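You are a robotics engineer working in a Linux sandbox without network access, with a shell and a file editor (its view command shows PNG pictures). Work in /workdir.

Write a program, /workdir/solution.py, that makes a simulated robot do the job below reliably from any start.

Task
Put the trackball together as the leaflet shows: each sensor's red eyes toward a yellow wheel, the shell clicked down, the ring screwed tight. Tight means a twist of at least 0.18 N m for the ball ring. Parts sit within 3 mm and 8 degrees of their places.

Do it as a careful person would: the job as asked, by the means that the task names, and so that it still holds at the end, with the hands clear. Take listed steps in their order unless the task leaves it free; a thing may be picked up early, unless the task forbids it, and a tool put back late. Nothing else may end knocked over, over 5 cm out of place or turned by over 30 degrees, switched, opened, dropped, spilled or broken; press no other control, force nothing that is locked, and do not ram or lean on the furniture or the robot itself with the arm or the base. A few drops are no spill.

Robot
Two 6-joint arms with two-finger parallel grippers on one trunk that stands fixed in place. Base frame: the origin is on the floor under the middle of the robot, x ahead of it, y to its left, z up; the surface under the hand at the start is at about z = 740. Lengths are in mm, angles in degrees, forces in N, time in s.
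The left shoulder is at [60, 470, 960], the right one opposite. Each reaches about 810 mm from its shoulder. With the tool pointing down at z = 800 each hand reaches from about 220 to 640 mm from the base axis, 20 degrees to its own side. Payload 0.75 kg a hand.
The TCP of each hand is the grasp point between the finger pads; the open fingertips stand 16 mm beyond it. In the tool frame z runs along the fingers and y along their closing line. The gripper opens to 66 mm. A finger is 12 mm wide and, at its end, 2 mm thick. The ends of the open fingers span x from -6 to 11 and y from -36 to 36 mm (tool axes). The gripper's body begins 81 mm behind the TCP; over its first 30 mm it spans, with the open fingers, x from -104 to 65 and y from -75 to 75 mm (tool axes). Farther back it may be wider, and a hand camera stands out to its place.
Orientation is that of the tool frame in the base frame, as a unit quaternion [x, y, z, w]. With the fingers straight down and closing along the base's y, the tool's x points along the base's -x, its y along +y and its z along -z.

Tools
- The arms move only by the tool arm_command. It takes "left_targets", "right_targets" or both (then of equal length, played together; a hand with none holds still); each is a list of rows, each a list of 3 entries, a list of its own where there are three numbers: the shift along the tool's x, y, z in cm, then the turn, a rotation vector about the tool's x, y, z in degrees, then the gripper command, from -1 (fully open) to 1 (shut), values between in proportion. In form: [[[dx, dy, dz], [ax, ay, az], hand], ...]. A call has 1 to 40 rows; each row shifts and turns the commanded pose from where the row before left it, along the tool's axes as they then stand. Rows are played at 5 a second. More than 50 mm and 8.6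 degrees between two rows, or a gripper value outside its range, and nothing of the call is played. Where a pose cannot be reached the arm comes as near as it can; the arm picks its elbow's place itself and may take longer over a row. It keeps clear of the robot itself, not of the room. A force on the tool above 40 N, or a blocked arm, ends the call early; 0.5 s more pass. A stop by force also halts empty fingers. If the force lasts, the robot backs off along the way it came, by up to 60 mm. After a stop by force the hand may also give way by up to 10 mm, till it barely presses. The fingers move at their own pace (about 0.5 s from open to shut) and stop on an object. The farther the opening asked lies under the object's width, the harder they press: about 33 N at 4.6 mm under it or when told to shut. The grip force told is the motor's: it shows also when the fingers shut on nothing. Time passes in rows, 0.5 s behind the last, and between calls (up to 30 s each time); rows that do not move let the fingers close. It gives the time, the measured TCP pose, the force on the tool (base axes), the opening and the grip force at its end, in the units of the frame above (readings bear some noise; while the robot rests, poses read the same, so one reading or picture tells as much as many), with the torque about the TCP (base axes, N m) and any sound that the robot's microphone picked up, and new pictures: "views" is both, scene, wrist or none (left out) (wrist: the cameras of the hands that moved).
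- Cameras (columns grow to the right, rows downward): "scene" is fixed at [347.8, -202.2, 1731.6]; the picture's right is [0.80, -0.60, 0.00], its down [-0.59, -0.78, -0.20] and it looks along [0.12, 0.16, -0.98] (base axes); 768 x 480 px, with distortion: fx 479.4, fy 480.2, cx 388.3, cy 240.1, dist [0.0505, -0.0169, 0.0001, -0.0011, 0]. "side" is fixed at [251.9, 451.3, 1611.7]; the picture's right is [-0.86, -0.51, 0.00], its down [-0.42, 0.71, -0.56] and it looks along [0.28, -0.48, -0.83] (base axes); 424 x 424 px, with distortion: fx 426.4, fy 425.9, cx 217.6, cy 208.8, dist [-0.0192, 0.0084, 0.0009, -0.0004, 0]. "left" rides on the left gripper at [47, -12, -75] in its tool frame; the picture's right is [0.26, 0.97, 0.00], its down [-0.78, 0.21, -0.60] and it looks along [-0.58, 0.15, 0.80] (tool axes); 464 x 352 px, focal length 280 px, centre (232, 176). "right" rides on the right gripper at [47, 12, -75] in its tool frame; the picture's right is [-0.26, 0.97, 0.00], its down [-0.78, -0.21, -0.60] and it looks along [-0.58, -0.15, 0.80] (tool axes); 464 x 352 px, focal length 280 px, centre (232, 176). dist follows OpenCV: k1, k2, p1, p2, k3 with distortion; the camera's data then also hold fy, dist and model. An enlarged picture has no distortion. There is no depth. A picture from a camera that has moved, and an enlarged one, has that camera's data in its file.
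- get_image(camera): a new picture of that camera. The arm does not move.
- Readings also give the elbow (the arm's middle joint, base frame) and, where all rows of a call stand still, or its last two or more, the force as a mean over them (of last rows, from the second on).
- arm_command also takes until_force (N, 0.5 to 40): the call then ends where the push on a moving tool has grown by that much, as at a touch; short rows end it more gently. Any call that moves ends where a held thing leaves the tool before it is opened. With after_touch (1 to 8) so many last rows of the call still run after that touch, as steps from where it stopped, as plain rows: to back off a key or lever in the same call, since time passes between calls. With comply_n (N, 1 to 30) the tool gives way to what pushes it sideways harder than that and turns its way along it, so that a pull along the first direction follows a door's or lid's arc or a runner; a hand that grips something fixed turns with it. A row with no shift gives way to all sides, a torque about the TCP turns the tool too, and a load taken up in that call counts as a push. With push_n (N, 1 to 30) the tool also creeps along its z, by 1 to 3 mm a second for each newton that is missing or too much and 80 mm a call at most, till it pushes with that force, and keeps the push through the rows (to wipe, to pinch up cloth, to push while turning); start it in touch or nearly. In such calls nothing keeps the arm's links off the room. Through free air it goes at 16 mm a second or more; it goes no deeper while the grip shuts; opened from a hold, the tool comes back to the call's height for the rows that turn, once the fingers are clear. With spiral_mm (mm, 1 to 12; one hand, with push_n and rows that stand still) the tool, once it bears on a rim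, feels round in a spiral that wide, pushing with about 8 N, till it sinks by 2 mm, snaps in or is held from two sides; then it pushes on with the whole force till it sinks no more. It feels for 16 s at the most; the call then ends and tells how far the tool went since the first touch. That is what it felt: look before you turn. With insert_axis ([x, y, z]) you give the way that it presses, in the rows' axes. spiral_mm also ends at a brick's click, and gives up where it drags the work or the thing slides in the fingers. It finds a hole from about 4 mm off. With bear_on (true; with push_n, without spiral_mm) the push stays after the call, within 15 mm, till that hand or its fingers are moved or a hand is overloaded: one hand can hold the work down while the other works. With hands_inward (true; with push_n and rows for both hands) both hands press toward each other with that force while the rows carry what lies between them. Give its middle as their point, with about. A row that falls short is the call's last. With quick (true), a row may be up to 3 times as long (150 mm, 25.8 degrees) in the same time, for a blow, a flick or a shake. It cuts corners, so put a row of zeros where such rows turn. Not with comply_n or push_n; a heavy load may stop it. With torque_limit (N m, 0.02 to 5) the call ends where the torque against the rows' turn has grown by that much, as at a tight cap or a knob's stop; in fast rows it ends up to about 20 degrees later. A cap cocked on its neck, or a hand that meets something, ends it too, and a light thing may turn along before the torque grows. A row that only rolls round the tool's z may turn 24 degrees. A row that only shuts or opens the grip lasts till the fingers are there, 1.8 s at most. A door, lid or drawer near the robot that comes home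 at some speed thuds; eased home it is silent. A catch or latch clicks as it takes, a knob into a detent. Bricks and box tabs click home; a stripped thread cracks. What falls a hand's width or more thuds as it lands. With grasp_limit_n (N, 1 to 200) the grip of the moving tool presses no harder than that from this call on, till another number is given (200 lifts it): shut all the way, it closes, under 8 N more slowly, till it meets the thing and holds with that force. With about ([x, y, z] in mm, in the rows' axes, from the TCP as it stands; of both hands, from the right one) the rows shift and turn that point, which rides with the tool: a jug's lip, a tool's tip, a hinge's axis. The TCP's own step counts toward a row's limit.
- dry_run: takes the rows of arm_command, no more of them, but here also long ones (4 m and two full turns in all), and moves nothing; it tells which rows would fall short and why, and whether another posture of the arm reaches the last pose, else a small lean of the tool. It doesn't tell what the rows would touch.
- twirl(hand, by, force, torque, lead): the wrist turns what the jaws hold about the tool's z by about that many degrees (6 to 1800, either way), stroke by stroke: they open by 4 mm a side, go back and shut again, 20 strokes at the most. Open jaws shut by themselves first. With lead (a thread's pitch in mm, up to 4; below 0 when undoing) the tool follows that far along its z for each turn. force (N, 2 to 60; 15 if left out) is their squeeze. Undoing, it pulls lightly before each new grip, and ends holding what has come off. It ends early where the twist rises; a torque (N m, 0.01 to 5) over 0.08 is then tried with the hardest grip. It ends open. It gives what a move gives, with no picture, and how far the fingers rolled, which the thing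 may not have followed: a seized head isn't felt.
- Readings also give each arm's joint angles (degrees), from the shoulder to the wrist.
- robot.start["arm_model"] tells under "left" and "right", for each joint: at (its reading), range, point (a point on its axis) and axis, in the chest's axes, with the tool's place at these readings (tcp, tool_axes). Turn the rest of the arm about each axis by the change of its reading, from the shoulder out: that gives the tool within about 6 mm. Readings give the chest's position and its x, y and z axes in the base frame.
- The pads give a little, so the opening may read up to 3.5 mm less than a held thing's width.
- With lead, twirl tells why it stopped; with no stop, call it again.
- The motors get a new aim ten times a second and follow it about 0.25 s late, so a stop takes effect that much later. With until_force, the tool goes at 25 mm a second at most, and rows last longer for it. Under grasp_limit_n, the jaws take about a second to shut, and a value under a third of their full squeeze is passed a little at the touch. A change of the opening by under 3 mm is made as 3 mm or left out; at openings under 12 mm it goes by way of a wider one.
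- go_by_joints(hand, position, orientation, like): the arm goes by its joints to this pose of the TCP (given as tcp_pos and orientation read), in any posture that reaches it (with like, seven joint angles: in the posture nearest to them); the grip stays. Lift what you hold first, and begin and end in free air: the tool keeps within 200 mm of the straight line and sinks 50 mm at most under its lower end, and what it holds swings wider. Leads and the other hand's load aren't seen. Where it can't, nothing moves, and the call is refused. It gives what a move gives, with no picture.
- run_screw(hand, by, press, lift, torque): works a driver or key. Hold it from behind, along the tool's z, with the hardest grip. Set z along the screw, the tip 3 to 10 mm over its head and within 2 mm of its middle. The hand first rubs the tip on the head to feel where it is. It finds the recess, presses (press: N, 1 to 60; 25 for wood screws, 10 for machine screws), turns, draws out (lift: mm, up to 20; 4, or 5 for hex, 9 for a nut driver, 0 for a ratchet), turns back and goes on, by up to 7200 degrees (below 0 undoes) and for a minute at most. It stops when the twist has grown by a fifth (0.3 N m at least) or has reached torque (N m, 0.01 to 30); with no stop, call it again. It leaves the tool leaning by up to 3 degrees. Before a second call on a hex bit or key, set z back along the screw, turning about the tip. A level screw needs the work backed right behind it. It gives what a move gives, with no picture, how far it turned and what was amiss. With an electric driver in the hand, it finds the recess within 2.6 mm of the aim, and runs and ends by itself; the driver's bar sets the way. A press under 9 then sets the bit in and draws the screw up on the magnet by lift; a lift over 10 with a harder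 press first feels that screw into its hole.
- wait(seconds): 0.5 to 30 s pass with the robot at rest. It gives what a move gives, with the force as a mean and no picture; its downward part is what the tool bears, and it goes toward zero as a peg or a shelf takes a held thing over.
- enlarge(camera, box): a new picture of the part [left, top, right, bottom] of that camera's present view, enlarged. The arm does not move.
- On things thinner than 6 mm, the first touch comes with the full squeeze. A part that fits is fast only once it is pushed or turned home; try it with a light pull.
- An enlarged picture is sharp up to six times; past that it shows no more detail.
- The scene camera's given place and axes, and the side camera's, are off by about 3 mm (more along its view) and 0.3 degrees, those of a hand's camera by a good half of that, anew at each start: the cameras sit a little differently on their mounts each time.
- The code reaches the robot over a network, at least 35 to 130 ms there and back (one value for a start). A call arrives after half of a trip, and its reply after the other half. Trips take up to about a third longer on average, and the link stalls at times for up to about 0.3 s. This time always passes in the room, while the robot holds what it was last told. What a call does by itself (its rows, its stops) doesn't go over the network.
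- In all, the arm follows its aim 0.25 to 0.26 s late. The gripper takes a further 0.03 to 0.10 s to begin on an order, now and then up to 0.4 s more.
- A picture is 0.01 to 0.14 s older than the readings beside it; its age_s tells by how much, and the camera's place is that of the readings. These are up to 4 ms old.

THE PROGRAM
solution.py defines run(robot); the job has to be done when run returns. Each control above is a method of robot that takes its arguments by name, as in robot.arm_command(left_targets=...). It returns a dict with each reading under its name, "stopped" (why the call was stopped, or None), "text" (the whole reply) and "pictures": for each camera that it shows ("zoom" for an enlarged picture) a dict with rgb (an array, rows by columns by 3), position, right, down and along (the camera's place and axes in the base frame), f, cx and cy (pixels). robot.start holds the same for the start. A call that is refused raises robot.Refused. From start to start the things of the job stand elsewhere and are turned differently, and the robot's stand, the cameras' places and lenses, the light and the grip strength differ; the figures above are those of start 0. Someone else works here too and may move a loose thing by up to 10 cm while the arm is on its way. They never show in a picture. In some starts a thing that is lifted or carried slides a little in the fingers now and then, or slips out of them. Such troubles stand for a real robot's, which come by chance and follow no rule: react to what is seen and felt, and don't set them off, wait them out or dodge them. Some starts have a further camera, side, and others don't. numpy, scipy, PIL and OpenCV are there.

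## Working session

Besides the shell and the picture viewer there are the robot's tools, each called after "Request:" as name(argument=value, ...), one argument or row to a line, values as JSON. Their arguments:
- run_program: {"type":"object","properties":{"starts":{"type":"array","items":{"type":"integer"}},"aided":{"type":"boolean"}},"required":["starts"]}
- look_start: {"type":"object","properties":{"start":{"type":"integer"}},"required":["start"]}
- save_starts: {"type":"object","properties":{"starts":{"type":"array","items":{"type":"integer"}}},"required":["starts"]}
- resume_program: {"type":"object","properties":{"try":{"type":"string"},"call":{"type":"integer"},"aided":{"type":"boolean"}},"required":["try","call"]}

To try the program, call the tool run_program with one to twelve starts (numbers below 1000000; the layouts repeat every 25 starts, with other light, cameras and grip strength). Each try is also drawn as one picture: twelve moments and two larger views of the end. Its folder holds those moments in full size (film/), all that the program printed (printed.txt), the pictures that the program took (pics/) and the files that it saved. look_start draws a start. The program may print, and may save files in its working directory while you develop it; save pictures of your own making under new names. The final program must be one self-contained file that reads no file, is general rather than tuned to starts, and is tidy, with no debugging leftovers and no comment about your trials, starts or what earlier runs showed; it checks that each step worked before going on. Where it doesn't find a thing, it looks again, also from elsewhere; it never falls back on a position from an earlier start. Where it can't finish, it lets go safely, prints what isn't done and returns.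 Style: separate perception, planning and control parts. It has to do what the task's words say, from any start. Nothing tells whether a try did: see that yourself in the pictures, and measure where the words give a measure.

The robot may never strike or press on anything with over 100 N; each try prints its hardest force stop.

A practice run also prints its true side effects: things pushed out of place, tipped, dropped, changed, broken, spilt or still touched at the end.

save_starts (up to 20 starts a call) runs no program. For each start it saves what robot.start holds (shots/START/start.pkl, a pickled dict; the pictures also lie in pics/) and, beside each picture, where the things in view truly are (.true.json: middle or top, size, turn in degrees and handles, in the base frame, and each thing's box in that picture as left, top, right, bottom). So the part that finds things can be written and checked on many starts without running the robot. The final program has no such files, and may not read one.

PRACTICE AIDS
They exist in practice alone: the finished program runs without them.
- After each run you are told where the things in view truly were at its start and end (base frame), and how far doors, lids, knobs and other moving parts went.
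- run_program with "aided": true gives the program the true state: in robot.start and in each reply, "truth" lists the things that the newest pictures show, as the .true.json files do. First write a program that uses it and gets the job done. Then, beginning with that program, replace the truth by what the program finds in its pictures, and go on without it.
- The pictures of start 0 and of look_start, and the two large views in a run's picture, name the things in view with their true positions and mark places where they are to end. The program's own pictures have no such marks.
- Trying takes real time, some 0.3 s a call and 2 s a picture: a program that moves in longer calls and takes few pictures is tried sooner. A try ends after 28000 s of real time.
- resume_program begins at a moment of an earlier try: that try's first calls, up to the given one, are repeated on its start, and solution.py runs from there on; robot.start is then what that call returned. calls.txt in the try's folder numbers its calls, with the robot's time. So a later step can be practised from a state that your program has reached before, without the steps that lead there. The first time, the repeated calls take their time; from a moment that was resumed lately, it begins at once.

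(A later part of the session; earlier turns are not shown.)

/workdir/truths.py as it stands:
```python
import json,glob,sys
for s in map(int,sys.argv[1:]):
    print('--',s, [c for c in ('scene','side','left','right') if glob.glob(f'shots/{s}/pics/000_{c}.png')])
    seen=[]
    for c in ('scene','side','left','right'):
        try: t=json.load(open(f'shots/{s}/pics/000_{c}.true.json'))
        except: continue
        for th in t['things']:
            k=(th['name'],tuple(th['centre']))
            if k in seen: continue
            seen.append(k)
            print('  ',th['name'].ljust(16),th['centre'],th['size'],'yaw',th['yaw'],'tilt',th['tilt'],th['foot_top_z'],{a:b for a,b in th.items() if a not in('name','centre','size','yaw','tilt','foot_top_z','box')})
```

```bash
cd /workdir; python3 truths.py 12 13 14 15 16 17 18 19 20 21 22 23 24 25 26| cut -c1-130; cat > solution.py <<'E'
import numpy as np
def run(robot):
    for cam,box in [('scene',[390,0,660,220]),('side',[0,40,200,260]),('scene',[320,175,410,270]),('scene',[270,70,400,190]),('scene',[405,215,535,365]),('side',[195,205,290,290]),('left',[100,60,210,160]),('left',[195,130,330,245]),('left',[0,240,240,352]),('right',[160,100,315,215])]:
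        r=robot.enlarge(camera=cam,box=box)
        p=r['pictures']['zoom']
        print(cam,box,{a:(b if a!='rgb' else b.shape) for a,b in p.items()}, r.get('time_s'))
    print(r['text'])
    print([m for m in dir(robot) if not m.startswith('_')])
E
```

```text
-- 12 ['scene', 'side', 'left', 'right']
   trackball base   [549.0, 41.0, 752.0] [110.0, 135.0, 24.0] yaw 14.0 tilt 0 [740.0, 763.0] {}
   encoder roller   [541.0, 384.0, 748.0] [52.0, 20.0, 20.0] yaw -62.0 tilt 70 [732.0, 763.0] {}
   sensor board     [552.0, 168.0, 762.0] [6.0, 24.0, 24.0] yaw -90.0 tilt 2 [750.0, 774.0] {}
   encoder roller   [404.0, 250.0, 748.0] [52.0, 20.0, 20.0] yaw -51.0 tilt 112 [732.0, 763.0] {}
   sensor board     [478.0, 168.0, 762.0] [6.0, 24.0, 24.0] yaw -90.0 tilt 2 [750.0, 774.0] {}
   idler roller     [421.0, 189.0, 749.0] [35.0, 12.0, 12.0] yaw 163.0 tilt 26 [736.0, 761.0] {}
   tracker ball     [572.0, -304.0, 769.0] [38.0, 38.0, 38.0] yaw 119.0 tilt 0 [750.0, 788.0] {}
   trackball shell  [499.0, -140.0, 766.0] [110.0, 135.0, 32.0] yaw 175.0 tilt 0 [750.0, 782.0] {}
   ball ring        [430.0, -313.0, 751.0] [54.0, 54.0, 10.0] yaw -108.0 tilt 13 [738.0, 763.0] {}
   roller holder    [520.0, 220.0, 754.0] [170.0, 170.0, 28.0] yaw -90.0 tilt 0 [740.0, 768.0] {}
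   shell holder     [520.0, -200.0, 754.0] [220.0, 170.0, 28.0] yaw -90.0 tilt 0 [740.0, 768.0] {}
-- 13 ['scene', 'side', 'left', 'right']
   trackball base   [579.0, -27.0, 752.0] [110.0, 135.0, 24.0] yaw -25.0 tilt 0 [740.0, 763.0] {}
   encoder roller   [586.0, 164.0, 758.0] [52.0, 20.0, 20.0] yaw -78.0 tilt 9 [744.0, 772.0] {}
   sensor board     [552.0, 118.0, 762.0] [6.0, 24.0, 24.0] yaw -90.0 tilt 2 [750.0, 774.0] {}
   encoder roller   [518.0, 208.0, 763.0] [52.0, 20.0, 20.0] yaw -90.0 tilt 11 [751.0, 775.0] {}
   sensor board     [478.0, 118.0, 762.0] [6.0, 24.0, 24.0] yaw -90.0 tilt 2 [750.0, 774.0] {}
   idler roller     [406.0, 183.0, 746.0] [35.0, 12.0, 12.0] yaw 77.0 tilt 146 [738.0, 754.0] {}
   tracker ball     [567.0, -331.0, 773.0] [38.0, 38.0, 38.0] yaw -102.0 tilt 0 [754.0, 792.0] {}
   trackball shell  [550.0, -208.0, 766.0] [110.0, 135.0, 32.0] yaw -102.0 tilt 0 [750.0, 782.0] {}
   ball ring        [440.0, -323.0, 752.0] [54.0, 54.0, 10.0] yaw -89.0 tilt 16 [740.0, 765.0] {}
   roller holder    [520.0, 170.0, 754.0] [170.0, 170.0, 28.0] yaw -90.0 tilt 0 [740.0, 768.0] {}
   shell holder     [547.0, -253.0, 754.0] [220.0, 170.0, 28.0] yaw -102.0 tilt 0 [740.0, 768.0] {}
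-- 14 ['scene', 'side', 'left', 'right']
   trackball base   [517.0, 21.0, 752.0] [110.0, 135.0, 24.0] yaw -95.0 tilt 0 [740.0, 763.0] {}
   encoder roller   [565.0, 258.0, 763.0] [52.0, 20.0, 20.0] yaw -90.0 tilt 11 [751.0, 775.0] {}
   sensor board     [552.0, 168.0, 762.0] [6.0, 24.0, 24.0] yaw -90.0 tilt 2 [750.0, 774.0] {}
   encoder roller   [518.0, 258.0, 763.0] [52.0, 20.0, 20.0] yaw -90.0 tilt 11 [751.0, 775.0] {}
   sensor board     [478.0, 168.0, 762.0] [6.0, 24.0, 24.0] yaw -90.0 tilt 2 [750.0, 774.0] {}
   idler roller     [439.0, 164.0, 756.0] [35.0, 12.0, 12.0] yaw -75.0 tilt 11 [749.0, 763.0] {}
   tracker ball     [552.0, -238.0, 769.0] [38.0, 38.0, 38.0] yaw 64.0 tilt 107 [738.0, 800.0] {}
   trackball shell  [463.0, -169.0, 766.0] [110.0, 135.0, 32.0] yaw 107.0 tilt 0 [750.0, 782.0] {}
   ball ring        [439.0, -291.0, 752.0] [54.0, 54.0, 10.0] yaw 127.0 tilt 16 [738.0, 767.0] {}
   shell holder     [527.0, -200.0, 754.0] [220.0, 170.0, 28.0] yaw -89.0 tilt 0 [740.0, 768.0] {}
   roller holder    [520.0, 220.0, 754.0] [170.0, 170.0, 28.0] yaw -90.0 tilt 0 [740.0, 768.0] {}
   trackball leaflet [772.0, 88.0, 873.0] [420.0, 193.0, 265.0] yaw -97.0 tilt 0 [740.0, 1005.0] {}
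-- 15 ['scene', 'side', 'left', 'right']
   trackball base   [473.0, 28.0, 752.0] [110.0, 135.0, 24.0] yaw 142.0 tilt 0 [740.0, 763.0] {}
   encoder roller   [561.0, 362.0, 748.0] [52.0, 20.0, 20.0] yaw -25.0 tilt 79 [733.0, 762.0] {}
   sensor board     [576.0, 165.0, 762.0] [6.0, 24.0, 24.0] yaw -91.0 tilt 2 [750.0, 774.0] {}
   encoder roller   [412.0, 233.0, 748.0] [52.0, 20.0, 20.0] yaw 67.0 tilt 56 [731.0, 764.0] {}
   sensor board     [502.0, 166.0, 762.0] [6.0, 24.0, 24.0] yaw -91.0 tilt 2 [750.0, 774.0] {}
   idler roller     [514.0, 253.0, 756.0] [35.0, 12.0, 12.0] yaw -37.0 tilt 0 [750.0, 762.0] {}
   tracker ball     [606.0, -318.0, 769.0] [38.0, 38.0, 38.0] yaw -55.0 tilt 0 [750.0, 788.0] {}
   trackball shell  [485.0, -164.0, 766.0] [110.0, 135.0, 32.0] yaw -14.0 tilt 0 [750.0, 782.0] {}
   ball ring        [483.0, -296.0, 754.0] [54.0, 54.0, 10.0] yaw -13.0 tilt 21 [736.0, 772.0] {}
   shell holder     [564.0, -207.0, 754.0] [220.0, 170.0, 28.0] yaw -91.0 tilt 0 [740.0, 768.0] {}
   roller holder    [545.0, 218.0, 754.0] [170.0, 170.0, 28.0] yaw -91.0 tilt 0 [740.0, 768.0] {}
-- 16 ['scene', 'side', 'left', 'right']
   trackball base   [540.0, 40.0, 752.0] [110.0, 135.0, 24.0] yaw -104.0 tilt 0 [740.0, 763.0] {}
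   encoder roller   [522.0, 202.0, 758.0] [52.0, 20.0, 20.0] yaw -4.0 tilt 23 [742.0, 773.0] {}
   sensor board     [540.0, 166.0, 762.0] [6.0, 24.0, 24.0] yaw -91.0 tilt 2 [750.0, 774.0] {}
   encoder roller   [499.0, 363.0, 748.0] [52.0, 20.0, 20.0] yaw -25.0 tilt 68 [732.0, 763.0] {}
   sensor board     [466.0, 167.0, 762.0] [6.0, 24.0, 24.0] yaw -91.0 tilt 2 [750.0, 774.0] {}
   idler roller     [431.0, 282.0, 756.0] [35.0, 12.0, 12.0] yaw -57.0 tilt 11 [749.0, 763.0] {}
   tracker ball     [556.0, -278.0, 773.0] [38.0, 38.0, 38.0] yaw -97.0 tilt 0 [754.0, 792.0] {}
   trackball shell  [470.0, -129.0, 764.0] [110.0, 135.0, 32.0] yaw -55.0 tilt 6 [740.0, 788.0] {}
   ball ring        [443.0, -288.0, 753.0] [54.0, 54.0, 10.0] yaw -48.0 tilt 18 [738.0, 768.0] {}
   shell holder     [529.0, -202.0, 754.0] [220.0, 170.0, 28.0] yaw -97.0 tilt 0 [740.0, 768.0] {}
   roller holder    [509.0, 219.0, 754.0] [170.0, 170.0, 28.0] yaw -91.0 tilt 0 [740.0, 768.0] {}
-- 17 ['scene', 'side', 'left', 'right']
   trackball base   [514.0, 32.0, 752.0] [110.0, 135.0, 24.0] yaw 139.0 tilt 0 [740.0, 763.0] {}
   encoder roller   [565.0, 279.0, 748.0] [52.0, 20.0, 20.0] yaw 97.0 tilt 13 [733.0, 762.0] {}
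   sensor board     [502.0, 168.0, 762.0] [6.0, 24.0, 24.0] yaw -90.0 tilt 2 [750.0, 774.0] {}
   encoder roller   [360.0, 182.0, 748.0] [52.0, 20.0, 20.0] yaw 69.0 tilt 167 [733.0, 762.0] {}
   sensor board     [428.0, 168.0, 762.0] [6.0, 24.0, 24.0] yaw -90.0 tilt 2 [750.0, 774.0] {}
   idler roller     [395.0, 243.0, 756.0] [35.0, 12.0, 12.0] yaw 52.0 tilt 11 [749.0, 763.0] {}
   tracker ball     [500.0, -317.0, 769.0] [38.0, 38.0, 38.0] yaw 9.0 tilt 0 [750.0, 788.0] {}
   trackball shell  [399.0, -148.0, 765.0] [110.0, 135.0, 32.0] yaw 164.0 tilt 7 [740.0, 789.0] {}
   ball ring        [415.0, -272.0, 755.0] [54.0, 54.0, 10.0] yaw 86.0 tilt 0 [750.0, 760.0] {}
   shell holder     [462.0, -207.0, 754.0] [220.0, 170.0, 28.0] yaw -94.0 tilt 0 [740.0, 768.0] {}
   roller holder    [470.0, 220.0, 754.0] [170.0, 170.0, 28.0] yaw -90.0 tilt 0 [740.0, 768.0] {}
-- 18 ['scene', 'side', 'left', 'right']
   trackball base   [534.0, 30.0, 752.0] [110.0, 135.0, 24.0] yaw -91.0 tilt 0 [740.0, 763.0] {}
   encoder roller   [427.0, 199.0, 758.0] [52.0, 20.0, 20.0] yaw -175.0 tilt 7 [744.0, 771.0] {}
   sensor board     [537.0, 168.0, 762.0] [6.0, 24.0, 24.0] yaw -83.0 tilt 2 [750.0, 774.0] {}
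   encoder roller   [607.0, 140.0, 748.0] [52.0, 20.0, 20.0] yaw 102.0 tilt 34 [731.0, 764.0] {}
   sensor board     [463.0, 159.0, 762.0] [6.0, 24.0, 24.0] yaw -83.0 tilt 2 [750.0, 774.0] {}
   idler roller     [440.0, 247.0, 763.0] [35.0, 12.0, 12.0] yaw -83.0 tilt 11 [756.0, 770.0] {}
   tracker ball     [531.0, -259.0, 769.0] [38.0, 38.0, 38.0] yaw -101.0 tilt 0 [750.0, 788.0] {}
   trackball shell  [477.0, -141.0, 766.0] [110.0, 135.0, 32.0] yaw 65.0 tilt 0 [750.0, 782.0] {}
   ball ring        [455.0, -286.0, 755.0] [54.0, 54.0, 10.0] yaw 72.0 tilt 0 [750.0, 760.0] {}
   roller holder    [498.0, 216.0, 754.0] [170.0, 170.0, 28.0] yaw -83.0 tilt 0 [740.0, 768.0] {}
   shell holder     [518.0, -189.0, 754.0] [220.0, 170.0, 28.0] yaw -77.0 tilt 0 [740.0, 768.0] {}
-- 19 ['scene', 'side', 'left', 'right']
   trackball base   [569.0, -24.0, 752.0] [110.0, 135.0, 24.0] yaw 103.0 tilt 0 [740.0, 763.0] {}
   encoder roller   [453.0, 281.0, 748.0] [52.0, 20.0, 20.0] yaw -5.0 tilt 82 [734.0, 762.0] {}
   sensor board     [573.0, 120.0, 762.0] [6.0, 24.0, 24.0] yaw -80.0 tilt 2 [750.0, 774.0] {}
   encoder roller   [505.0, 143.0, 758.0] [52.0, 20.0, 20.0] yaw -161.0 tilt 10 [744.0, 772.0] {}
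   sensor board     [500.0, 107.0, 762.0] [6.0, 24.0, 24.0] yaw -80.0 tilt 2 [750.0, 774.0] {}
   idler roller     [534.0, 56.0, 746.0] [35.0, 12.0, 12.0] yaw -27.0 tilt 169 [739.0, 753.0] {}
   tracker ball     [566.0, -293.0, 769.0] [38.0, 38.0, 38.0] yaw 5.0 tilt 0 [750.0, 788.0] {}
   trackball shell  [494.0, -179.0, 766.0] [110.0, 135.0, 32.0] yaw 76.0 tilt 0 [750.0, 782.0] {}
   ball ring        [465.0, -348.0, 755.0] [54.0, 54.0, 10.0] yaw -138.0 tilt 0 [750.0, 760.0] {}
   shell holder     [520.0, -250.0, 754.0] [220.0, 170.0, 28.0] yaw -90.0 tilt 0 [740.0, 768.0] {}
   roller holder    [532.0, 166.0, 754.0] [170.0, 170.0, 28.0] yaw -80.0 tilt 0 [740.0, 768.0] {}
-- 20 ['scene', 'side', 'left', 'right']
   trackball base   [439.0, 23.0, 752.0] [110.0, 135.0, 24.0] yaw -171.0 tilt 0 [740.0, 763.0] {}
   encoder roller   [469.0, 116.0, 748.0] [52.0, 20.0, 20.0] yaw -2.0 tilt 124 [731.0, 764.0] {}
   sensor board     [577.0, 166.0, 762.0] [6.0, 24.0, 24.0] yaw -93.0 tilt 2 [750.0, 774.0] {}
   encoder roller   [552.0, 396.0, 748.0] [52.0, 20.0, 20.0] yaw -52.0 tilt 19 [733.0, 763.0] {}
   sensor board     [503.0, 170.0, 762.0] [6.0, 24.0, 24.0] yaw -93.0 tilt 2 [750.0, 774.0] {}
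   idler roller     [520.0, 234.0, 756.0] [35.0, 12.0, 12.0] yaw -75.0 tilt 0 [750.0, 762.0] {}
   tracker ball     [544.0, -283.0, 773.0] [38.0, 38.0, 38.0] yaw -102.0 tilt 0 [754.0, 792.0] {}
   trackball shell  [497.0, -147.0, 766.0] [110.0, 135.0, 32.0] yaw -15.0 tilt 6 [740.0, 791.0] {}
   ball ring        [454.0, -308.0, 753.0] [54.0, 54.0, 10.0] yaw 167.0 tilt 19 [740.0, 767.0] {}
   shell holder     [524.0, -205.0, 754.0] [220.0, 170.0, 28.0] yaw -102.0 tilt 0 [740.0, 768.0] {}
   roller holder    [548.0, 220.0, 754.0] [170.0, 170.0, 28.0] yaw -93.0 tilt 0 [740.0, 768.0] {}
-- 21 ['scene', 'side', 'left', 'right']
   trackball base   [450.0, 36.0, 752.0] [110.0, 135.0, 24.0] yaw 56.0 tilt 0 [740.0, 763.0] {}
   encoder roller   [565.0, 258.0, 763.0] [52.0, 20.0, 20.0] yaw -90.0 tilt 11 [751.0, 775.0] {}
   sensor board     [552.0, 168.0, 762.0] [6.0, 24.0, 24.0] yaw -90.0 tilt 2 [750.0, 774.0] {}
   encoder roller   [518.0, 258.0, 763.0] [52.0, 20.0, 20.0] yaw -90.0 tilt 11 [751.0, 775.0] {}
   sensor board     [478.0, 168.0, 762.0] [6.0, 24.0, 24.0] yaw -90.0 tilt 2 [750.0, 774.0] {}
   idler roller     [425.0, 165.0, 751.0] [35.0, 12.0, 12.0] yaw 168.0 tilt 32 [736.0, 766.0] {}
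   tracker ball     [561.0, -309.0, 769.0] [38.0, 38.0, 38.0] yaw -169.0 tilt 0 [750.0, 788.0] {}
   trackball shell  [525.0, -160.0, 766.0] [110.0, 135.0, 32.0] yaw -89.0 tilt 0 [750.0, 782.0] {}
   ball ring        [476.0, -310.0, 755.0] [54.0, 54.0, 10.0] yaw 42.0 tilt 0 [750.0, 760.0] {}
   shell holder     [533.0, -205.0, 754.0] [220.0, 170.0, 28.0] yaw -89.0 tilt 0 [740.0, 768.0] {}
   roller holder    [520.0, 220.0, 754.0] [170.0, 170.0, 28.0] yaw -90.0 tilt 0 [740.0, 768.0] {}
-- 22 ['scene', 'side', 'left', 'right']
   trackball base   [510.0, 41.0, 752.0] [110.0, 135.0, 24.0] yaw 119.0 tilt 0 [740.0, 763.0] {}
   encoder roller   [515.0, 258.0, 763.0] [52.0, 20.0, 20.0] yaw -90.0 tilt 11 [751.0, 775.0] {}
   sensor board     [502.0, 168.0, 762.0] [6.0, 24.0, 24.0] yaw -90.0 tilt 2 [750.0, 774.0] {}
   encoder roller   [449.0, 280.0, 758.0] [52.0, 20.0, 20.0] yaw -78.0 tilt 34 [741.0, 774.0] {}
   sensor board     [428.0, 168.0, 762.0] [6.0, 24.0, 24.0] yaw -90.0 tilt 2 [750.0, 774.0] {}
   idler roller     [324.0, 292.0, 746.0] [35.0, 12.0, 12.0] yaw 93.0 tilt 143 [738.0, 754.0] {}
   tracker ball     [475.0, -252.0, 769.0] [38.0, 38.0, 38.0] yaw -118.0 tilt 0 [750.0, 788.0] {}
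   trackball shell  [402.0, -130.0, 764.0] [110.0, 135.0, 32.0] yaw 166.0 tilt 6 [740.0, 787.0] {}
   ball ring        [381.0, -289.0, 753.0] [54.0, 54.0, 10.0] yaw 116.0 tilt 17 [738.0, 767.0] {}
   shell holder     [470.0, -200.0, 754.0] [220.0, 170.0, 28.0] yaw -90.0 tilt 0 [740.0, 768.0] {}
   roller holder    [470.0, 220.0, 754.0] [170.0, 170.0, 28.0] yaw -90.0 tilt 0 [740.0, 768.0] {}
   trackball leaflet [725.0, 100.0, 873.0] [420.0, 193.0, 265.0] yaw -91.0 tilt 0 [740.0, 1005.0] {}
-- 23 ['scene', 'side', 'left', 'right']
   trackball base   [455.0, 22.0, 752.0] [110.0, 135.0, 24.0] yaw -87.0 tilt 0 [740.0, 763.0] {}
   encoder roller   [492.0, 254.0, 763.0] [52.0, 20.0, 20.0] yaw -92.0 tilt 11 [751.0, 775.0] {}
   sensor board     [476.0, 164.0, 762.0] [6.0, 24.0, 24.0] yaw -92.0 tilt 2 [750.0, 774.0] {}
   encoder roller   [445.0, 256.0, 763.0] [52.0, 20.0, 20.0] yaw -92.0 tilt 11 [751.0, 775.0] {}
   sensor board     [402.0, 167.0, 762.0] [6.0, 24.0, 24.0] yaw -92.0 tilt 2 [750.0, 774.0] {}
   idler roller     [416.0, 114.0, 746.0] [35.0, 12.0, 12.0] yaw 13.0 tilt 169 [739.0, 753.0] {}
   tracker ball     [530.0, -250.0, 773.0] [38.0, 38.0, 38.0] yaw -82.0 tilt 0 [754.0, 792.0] {}
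   trackball shell  [402.0, -120.0, 764.0] [110.0, 135.0, 32.0] yaw -96.0 tilt 5 [740.0, 788.0] {}
   ball ring        [400.0, -251.0, 753.0] [54.0, 54.0, 10.0] yaw -114.0 tilt 18 [737.0, 769.0] {}
   roller holder    [446.0, 218.0, 754.0] [170.0, 170.0, 28.0] yaw -92.0 tilt 0 [740.0, 768.0] {}
   shell holder     [485.0, -184.0, 754.0] [220.0, 170.0, 28.0] yaw -82.0 tilt 0 [740.0, 768.0] {}
-- 24 ['scene', 'side', 'left', 'right']
   trackball base   [530.0, 14.0, 752.0] [110.0, 135.0, 24.0] yaw -85.0 tilt 0 [740.0, 763.0] {}
   encoder roller   [539.0, 216.0, 758.0] [52.0, 20.0, 20.0] yaw -40.0 tilt 11 [744.0, 772.0] {}
   sensor board     [545.0, 148.0, 762.0] [6.0, 24.0, 24.0] yaw -97.0 tilt 2 [750.0, 774.0] {}
   encoder roller   [442.0, 308.0, 748.0] [52.0, 20.0, 20.0] yaw 38.0 tilt 10 [734.0, 762.0] {}
   sensor board     [472.0, 157.0, 762.0] [6.0, 24.0, 24.0] yaw -97.0 tilt 2 [750.0, 774.0] {}
   idler roller     [555.0, 283.0, 756.0] [35.0, 12.0, 12.0] yaw -23.0 tilt 11 [749.0, 763.0] {}
   tracker ball     [545.0, -274.0, 773.0] [38.0, 38.0, 38.0] yaw -93.0 tilt 0 [754.0, 792.0] {}
   trackball shell  [474.0, -133.0, 766.0] [110.0, 135.0, 32.0] yaw 79.0 tilt 6 [740.0, 792.0] {}
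   ball ring        [440.0, -276.0, 755.0] [54.0, 54.0, 10.0] yaw 170.0 tilt 0 [750.0, 760.0] {}
   shell holder     [513.0, -201.0, 754.0] [220.0, 170.0, 28.0] yaw -93.0 tilt 0 [740.0, 768.0] {}
   roller holder    [520.0, 204.0, 754.0] [170.0, 170.0, 28.0] yaw -97.0 tilt 0 [740.0, 768.0] {}
-- 25 ['scene', 'side', 'left', 'right']
   trackball base   [450.0, 11.0, 752.0] [110.0, 135.0, 24.0] yaw 162.0 tilt 0 [740.0, 763.0] {}
   encoder roller   [482.0, 124.0, 748.0] [52.0, 20.0, 20.0] yaw 6.0 tilt 10 [734.0, 762.0] {}
   sensor board     [552.0, 168.0, 762.0] [6.0, 24.0, 24.0] yaw -90.0 tilt 2 [750.0, 774.0] {}
   encoder roller   [488.0, 211.0, 758.0] [52.0, 20.0, 20.0] yaw -23.0 tilt 68 [742.0, 773.0] {}
   sensor board     [478.0, 168.0, 762.0] [6.0, 24.0, 24.0] yaw -90.0 tilt 2 [750.0, 774.0] {}
   idler roller     [505.0, 353.0, 746.0] [35.0, 12.0, 12.0] yaw -20.0 tilt 56 [738.0, 754.0] {}
   tracker ball     [557.0, -292.0, 773.0] [38.0, 38.0, 38.0] yaw -93.0 tilt 0 [754.0, 792.0] {}
   trackball shell  [521.0, -172.0, 766.0] [110.0, 135.0, 32.0] yaw -93.0 tilt 0 [750.0, 782.0] {}
   ball ring        [491.0, -312.0, 755.0] [54.0, 54.0, 10.0] yaw 76.0 tilt 0 [750.0, 760.0] {}
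   roller holder    [520.0, 220.0, 754.0] [170.0, 170.0, 28.0] yaw -90.0 tilt 0 [740.0, 768.0] {}
   shell holder     [525.0, -218.0, 754.0] [220.0, 170.0, 28.0] yaw -93.0 tilt 0 [740.0, 768.0] {}
-- 26 ['scene', 'side', 'left', 'right']
   trackball base   [494.0, 51.0, 752.0] [110.0, 135.0, 24.0] yaw -100.0 tilt 0 [740.0, 763.0] {}
   encoder roller   [515.0, 258.0, 763.0] [52.0, 20.0, 20.0] yaw -90.0 tilt 11 [751.0, 775.0] {}
   sensor board     [502.0, 168.0, 762.0] [6.0, 24.0, 24.0] yaw -90.0 tilt 2 [750.0, 774.0] {}
   encoder roller   [373.0, 187.0, 748.0] [52.0, 20.0, 20.0] yaw 88.0 tilt 13 [733.0, 762.0] {}
   sensor board     [428.0, 168.0, 762.0] [6.0, 24.0, 24.0] yaw -90.0 tilt 2 [750.0, 774.0] {}
   idler roller     [375.0, 277.0, 746.0] [35.0, 12.0, 12.0] yaw 96.0 tilt 0 [740.0, 752.0] {}
   tracker ball     [534.0, -254.0, 769.0] [38.0, 38.0, 38.0] yaw -131.0 tilt 0 [750.0, 788.0] {}
   trackball shell  [403.0, -99.0, 765.0] [110.0, 135.0, 32.0] yaw -80.0 tilt 6 [740.0, 790.0] {}
   ball ring        [384.0, -208.0, 755.0] [54.0, 54.0, 10.0] yaw 18.0 tilt 0 [750.0, 760.0] {}
   shell holder     [458.0, -160.0, 754.0] [220.0, 170.0, 28.0] yaw -80.0 tilt 0 [740.0, 768.0] {}
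   roller holder    [470.0, 220.0, 754.0] [170.0, 170.0, 28.0] yaw -90.0 tilt 0 [740.0, 768.0] {}
   trackball leaflet [738.0, -65.0, 873.0] [420.0, 193.0, 265.0] yaw -80.0 tilt 0 [740.0, 1005.0] {}
```

Request:
run_program(
  starts=[0],
)

```text
start 0: the program ran to its end; ended at 1 s after 10 calls; force stops 0; side effects: none; picture: runs/003_start0/film.png
truly, at the start (base frame, mm): trackball base middle [450.0, 11.0, 752.0], turned 162.0 degrees; encoder roller middle [482.0, 124.0, 748.0], turned 6.0 degrees; sensor board middle [552.0, 168.0, 762.0], turned -90.0 degrees; encoder roller middle [488.0, 211.0, 758.0], turned -23.0 degrees; sensor board middle [478.0, 168.0, 762.0], turned -90.0 degrees; idler roller middle [505.0, 353.0, 746.0], turned -20.0 degrees; tracker ball middle [557.0, -292.0, 773.0], turned -93.0 degrees; trackball shell middle [521.0, -172.0, 766.0], turned -93.0 degrees; ball ring middle [491.0, -312.0, 755.0], turned 76.0 degrees; shell holder middle [525.0, -218.0, 754.0], turned -93.0 degrees; roller holder middle [520.0, 220.0, 754.0], turned -90.0 degrees
truly, at the end (base frame, mm): trackball base middle [450.0, 11.0, 752.0], turned 162.0 degrees; encoder roller middle [482.0, 124.0, 748.0], turned 6.0 degrees; sensor board middle [552.0, 168.0, 762.0], turned -90.0 degrees; encoder roller middle [488.0, 211.0, 758.0], turned -23.0 degrees; sensor board middle [478.0, 168.0, 762.0], turned -90.0 degrees; idler roller middle [505.0, 353.0, 746.0], turned -20.0 degrees; tracker ball middle [557.0, -292.0, 773.0], turned -93.0 degrees; trackball shell middle [521.0, -172.0, 766.0], turned -93.0 degrees; ball ring middle [491.0, -312.0, 755.0], turned 76.0 degrees; shell holder middle [525.0, -218.0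, 754.0], turned -93.0 degrees; roller holder middle [520.0, 220.0, 754.0], turned -90.0 degrees
 0.7147, -0.556 ]), 'along': array([ 0.2839, -0.478 , -0.8312]), 'f': 815.5, 'cx': 422.5, 'cy': 325.6, 'age_s': 0.087, 'rgb': (424, 424, 3)} None
scene [320, 175, 410, 270] {'position': array([ 347.8, -202.2, 1731.6]), 'right': array([ 0.799 , -0.6014,  0.    ]), 'down': array([-0.5894, -0.7831, -0.1984]), 'along': array([ 0.1193,  0.1585, -0.9801]), 'f': 2427.2, 'cx': 501.6, 'cy': 328.9, 'age_s': 0.119, 'rgb': (480, 768, 3)} None
scene [270, 70, 400, 190] {'position': array([ 347.8, -202.2, 1731.6]), 'right': array([ 0.799 , -0.6014,  0.    ]), 'down': array([-0.5894, -0.7831, -0.1984]), 'along': array([ 0.1193,  0.1585, -0.9801]), 'f': 1933.7, 'cx': 598.0, 'cy': 680.9, 'age_s': 0.122, 'rgb': (480, 768, 3)} None
scene [405, 215, 535, 365] {'position': array([ 347.8, -202.2, 1731.6]), 'right': array([ 0.799 , -0.6014,  0.    ]), 'down': array([-0.5894, -0.7831, -0.1984]), 'along': array([ 0.1193,  0.1585, -0.9801]), 'f': 1541.2, 'cx': 122.2, 'cy': 80.5, 'age_s': 0.116, 'rgb': (480, 768, 3)} None
side [195, 205, 290, 290] {'position': array([ 251.9,  451.3, 1611.7]), 'right': array([-0.8598, -0.5106,  0.    ]), 'down': array([-0.4244,  0.7147, -0.556 ]), 'along': array([ 0.2839, -0.478 , -0.8312]), 'f': 1901.6, 'cx': 100.7, 'cy': 39.1, 'age_s': 0.09, 'rgb': (424, 424, 3)} None
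left [100, 60, 210, 160] {'position': array([ 233. ,   65.9, 1124.1]), 'right': array([-0.2524,  0.9675,  0.0179]), 'down': array([0.7817, 0.1931, 0.5931]), 'along': array([ 0.5703,  0.1636, -0.8049]), 'f': 987.2, 'cx': 503.0, 'cy': 408.3, 'age_s': 0.045, 'rgb': (352, 464, 3)} None
left [195, 130, 330, 245] {'position': array([ 232.8,   66.2, 1124.1]), 'right': array([-0.2524,  0.9674,  0.0201]), 'down': array([0.7824, 0.1919, 0.5926]), 'along': array([ 0.5693,  0.1652, -0.8053]), 'f': 858.4, 'cx': 138.6, 'cy': 140.8, 'age_s': 0.048, 'rgb': (352, 464, 3)} None
left [0, 240, 240, 352] {'position': array([ 232.7,   66.7, 1124.2]), 'right': array([-0.2525,  0.9673,  0.0223]), 'down': array([0.7832, 0.1907, 0.5918]), 'along': array([ 0.5682,  0.1669, -0.8058]), 'f': 542.2, 'cx': 448.5, 'cy': 11.7, 'age_s': 0.041, 'rgb': (352, 464, 3)} None
right [160, 100, 315, 215] {'position': array([ 261.7, -160.2, 1155.4]), 'right': array([ 0.2506,  0.9679, -0.0194]), 'down': array([ 0.7849, -0.1914,  0.5894]), 'along': array([ 0.5667, -0.163 , -0.8076]), 'f': 839.5, 'cx': 215.5, 'cy': 231.4, 'age_s': 0.045, 'rgb': (352, 464, 3)} None
2.99 times; it has an f, cx and cy of its own
['Refused', 'start']
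```

```bash
cd /workdir; ls -R runs/003_start0; cat runs/003_start0/calls.txt
```

```text
runs/003_start0:
calls.txt
film
film.png
pics
printed.txt
solution.py

runs/003_start0/film:
00_0s.png
01_0s.png
02_0s.png
03_0s.png
04_0s.png
05_0s.png
06_1s.png
07_1s.png
08_1s.png
09_1s.png
10_1s.png
11_1s.png

runs/003_start0/pics:
000_left.json
000_left.png
000_right.json
000_right.png
000_scene.json
000_scene.png
000_side.json
000_side.png
001_zoom.json
001_zoom.png
002_zoom.json
002_zoom.png
003_zoom.json
003_zoom.png
004_zoom.json
004_zoom.png
005_zoom.json
005_zoom.png
006_zoom.json
006_zoom.png
007_zoom.json
007_zoom.png
008_zoom.json
008_zoom.png
009_zoom.json
009_zoom.png
010_zoom.json
010_zoom.png
1 0.1 s enlarge
2 0.1 s enlarge
3 0.2 s enlarge
4 0.3 s enlarge
5 0.3 s enlarge
6 0.4 s enlarge
7 0.5 s enlarge
8 0.5 s enlarge
9 0.6 s enlarge
10 0.7 s enlarge
```

View /workdir/runs/003_start0/pics/001_zoom.png

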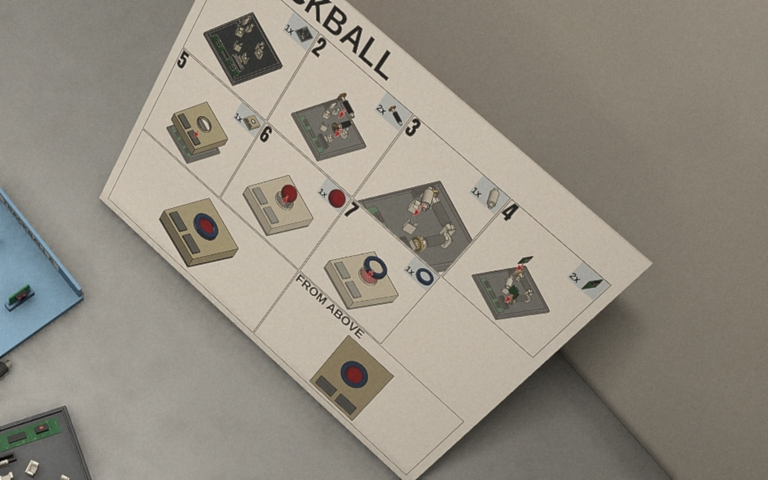

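View /workdir/runs/003_start0/pics/003_zoom.png

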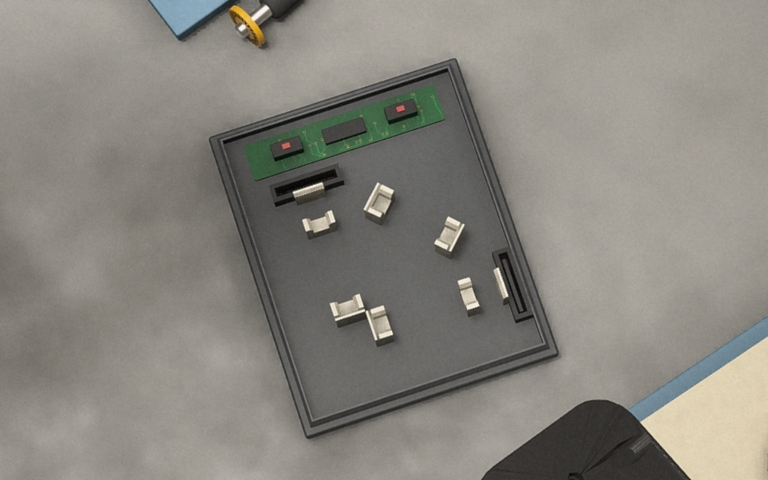

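View /workdir/runs/003_start0/pics/004_zoom.png

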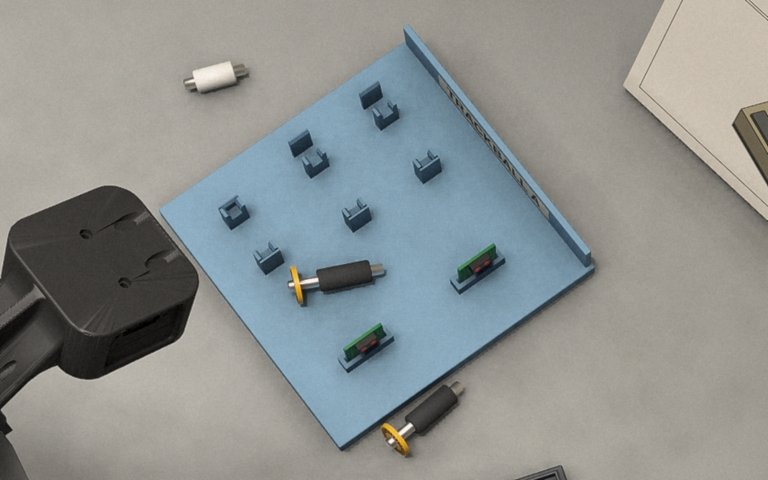

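View /workdir/runs/003_start0/pics/005_zoom.png

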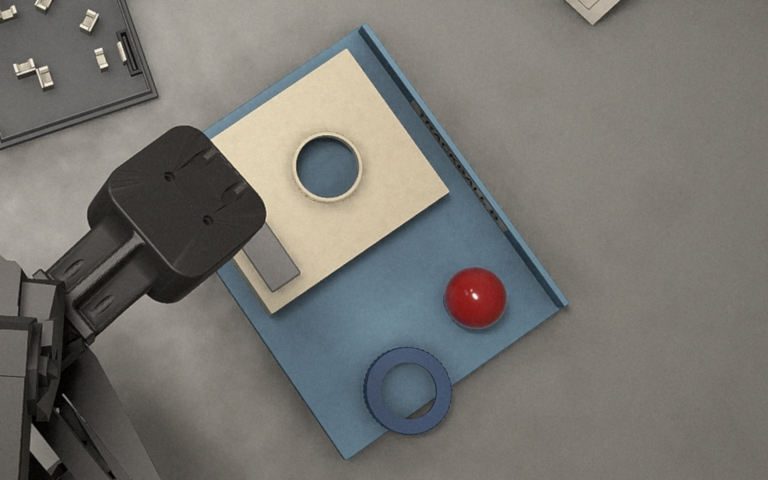

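View /workdir/runs/003_start0/pics/008_zoom.png

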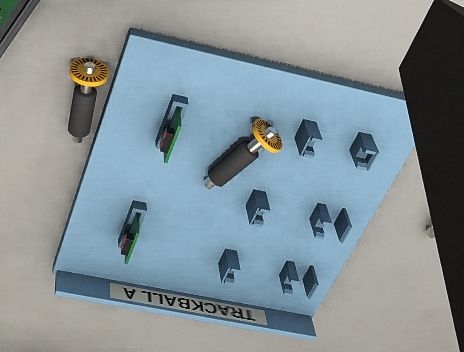

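View /workdir/runs/003_start0/film.png

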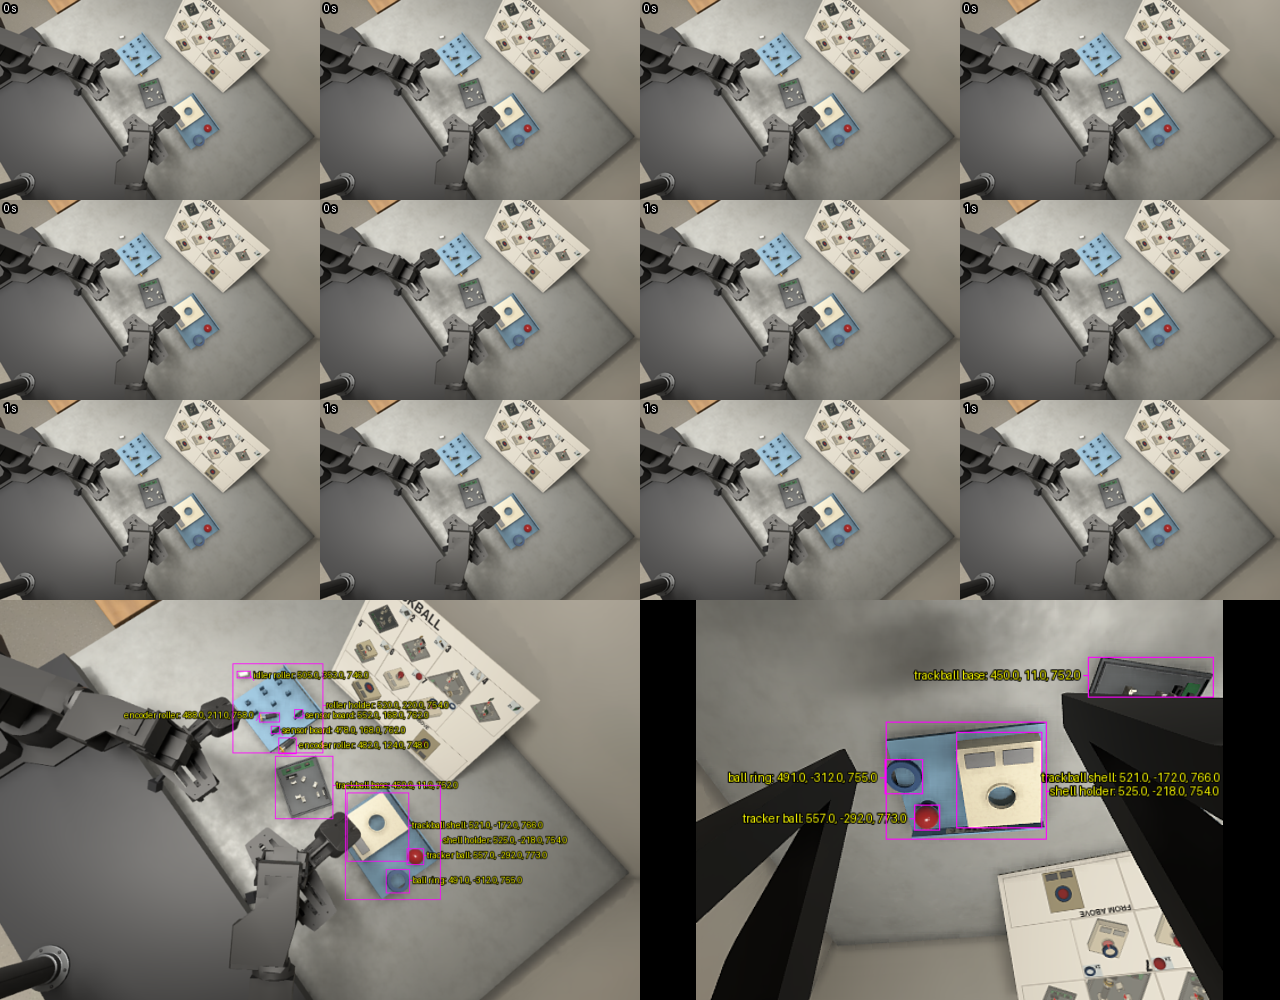

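```bash
cd /workdir; cat > solution.py <<'E'
import numpy as np
def run(robot):
    for cam,box in [('scene',[425,0,505,60]),('scene',[470,25,550,85]),('scene',[505,65,590,135]),('scene',[555,95,635,165]),('scene',[415,35,495,95]),('scene',[450,65,530,125]),('scene',[485,95,565,155]),
       ('side',[20,150,90,220]),('side',[55,120,125,190]),('side',[80,90,150,160]),('side',[100,60,170,130]),('side',[55,180,125,250]),('side',[85,150,155,220]),('side',[110,120,180,190])]:
        r=robot.enlarge(camera=cam,box=box)
E
```

```text
(no output)
```

Request:
run_program(
  starts=[0],
)

```text
start 0: the program ran to its end; ended at 1 s after 14 calls; force stops 0; side effects: none; picture: runs/004_start0/film.png
truly, at the start (base frame, mm): trackball base middle [450.0, 11.0, 752.0], turned 162.0 degrees; encoder roller middle [482.0, 124.0, 748.0], turned 6.0 degrees; sensor board middle [552.0, 168.0, 762.0], turned -90.0 degrees; encoder roller middle [488.0, 211.0, 758.0], turned -23.0 degrees; sensor board middle [478.0, 168.0, 762.0], turned -90.0 degrees; idler roller middle [505.0, 353.0, 746.0], turned -20.0 degrees; tracker ball middle [557.0, -292.0, 773.0], turned -93.0 degrees; trackball shell middle [521.0, -172.0, 766.0], turned -93.0 degrees; ball ring middle [491.0, -312.0, 755.0], turned 76.0 degrees; shell holder middle [525.0, -218.0, 754.0], turned -93.0 degrees; roller holder middle [520.0, 220.0, 754.0], turned -90.0 degrees
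truly, at the end (base frame, mm): trackball base middle [450.0, 11.0, 752.0], turned 162.0 degrees; encoder roller middle [482.0, 124.0, 748.0], turned 6.0 degrees; sensor board middle [552.0, 168.0, 762.0], turned -90.0 degrees; encoder roller middle [488.0, 211.0, 758.0], turned -23.0 degrees; sensor board middle [478.0, 168.0, 762.0], turned -90.0 degrees; idler roller middle [505.0, 353.0, 746.0], turned -20.0 degrees; tracker ball middle [557.0, -292.0, 773.0], turned -93.0 degrees; trackball shell middle [521.0, -172.0, 766.0], turned -93.0 degrees; ball ring middle [491.0, -312.0, 755.0], turned 76.0 degrees; shell holder middle [525.0, -218.0, 754.0], turned -93.0 degrees; roller holder middle [520.0, 220.0, 754.0], turned -90.0 degrees
```

```bash
cd /workdir; cat > mont.py <<'E'
import sys,cv2,numpy as np
def mont(ims,cols,w=None):
    ims=[cv2.imread(i) if isinstance(i,str) else i for i in ims]
    if w: ims=[cv2.resize(i,(w,int(i.shape[0]*w/i.shape[1])),interpolation=cv2.INTER_AREA if w<i.shape[1] else cv2.INTER_CUBIC) for i in ims]
    H=max(i.shape[0] for i in ims);W=max(i.shape[1] for i in ims)
    rows=(len(ims)+cols-1)//cols
    o=np.zeros((rows*H,cols*W,3),np.uint8)
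    for k,i in enumerate(ims):
        o[k//cols*H:k//cols*H+i.shape[0],k%cols*W:k%cols*W+i.shape[1]]=i
    return o
if __name__=='__main__':
    cv2.imwrite(sys.argv[1],mont(sys.argv[4:],int(sys.argv[2]),int(sys.argv[3]) or None))
E
mkdir -p v; python3 mont.py v/a.png 2 0 runs/004_start0/pics/00[1-4]_zoom.png;python3 mont.py v/b.png 2 0 runs/004_start0/pics/00[5-7]_zoom.png; python3 mont.py v/c.png 4 0 runs/004_start0/pics/00[89]_zoom.png runs/004_start0/pics/01?_zoom.png
```

```text
(no output)
```

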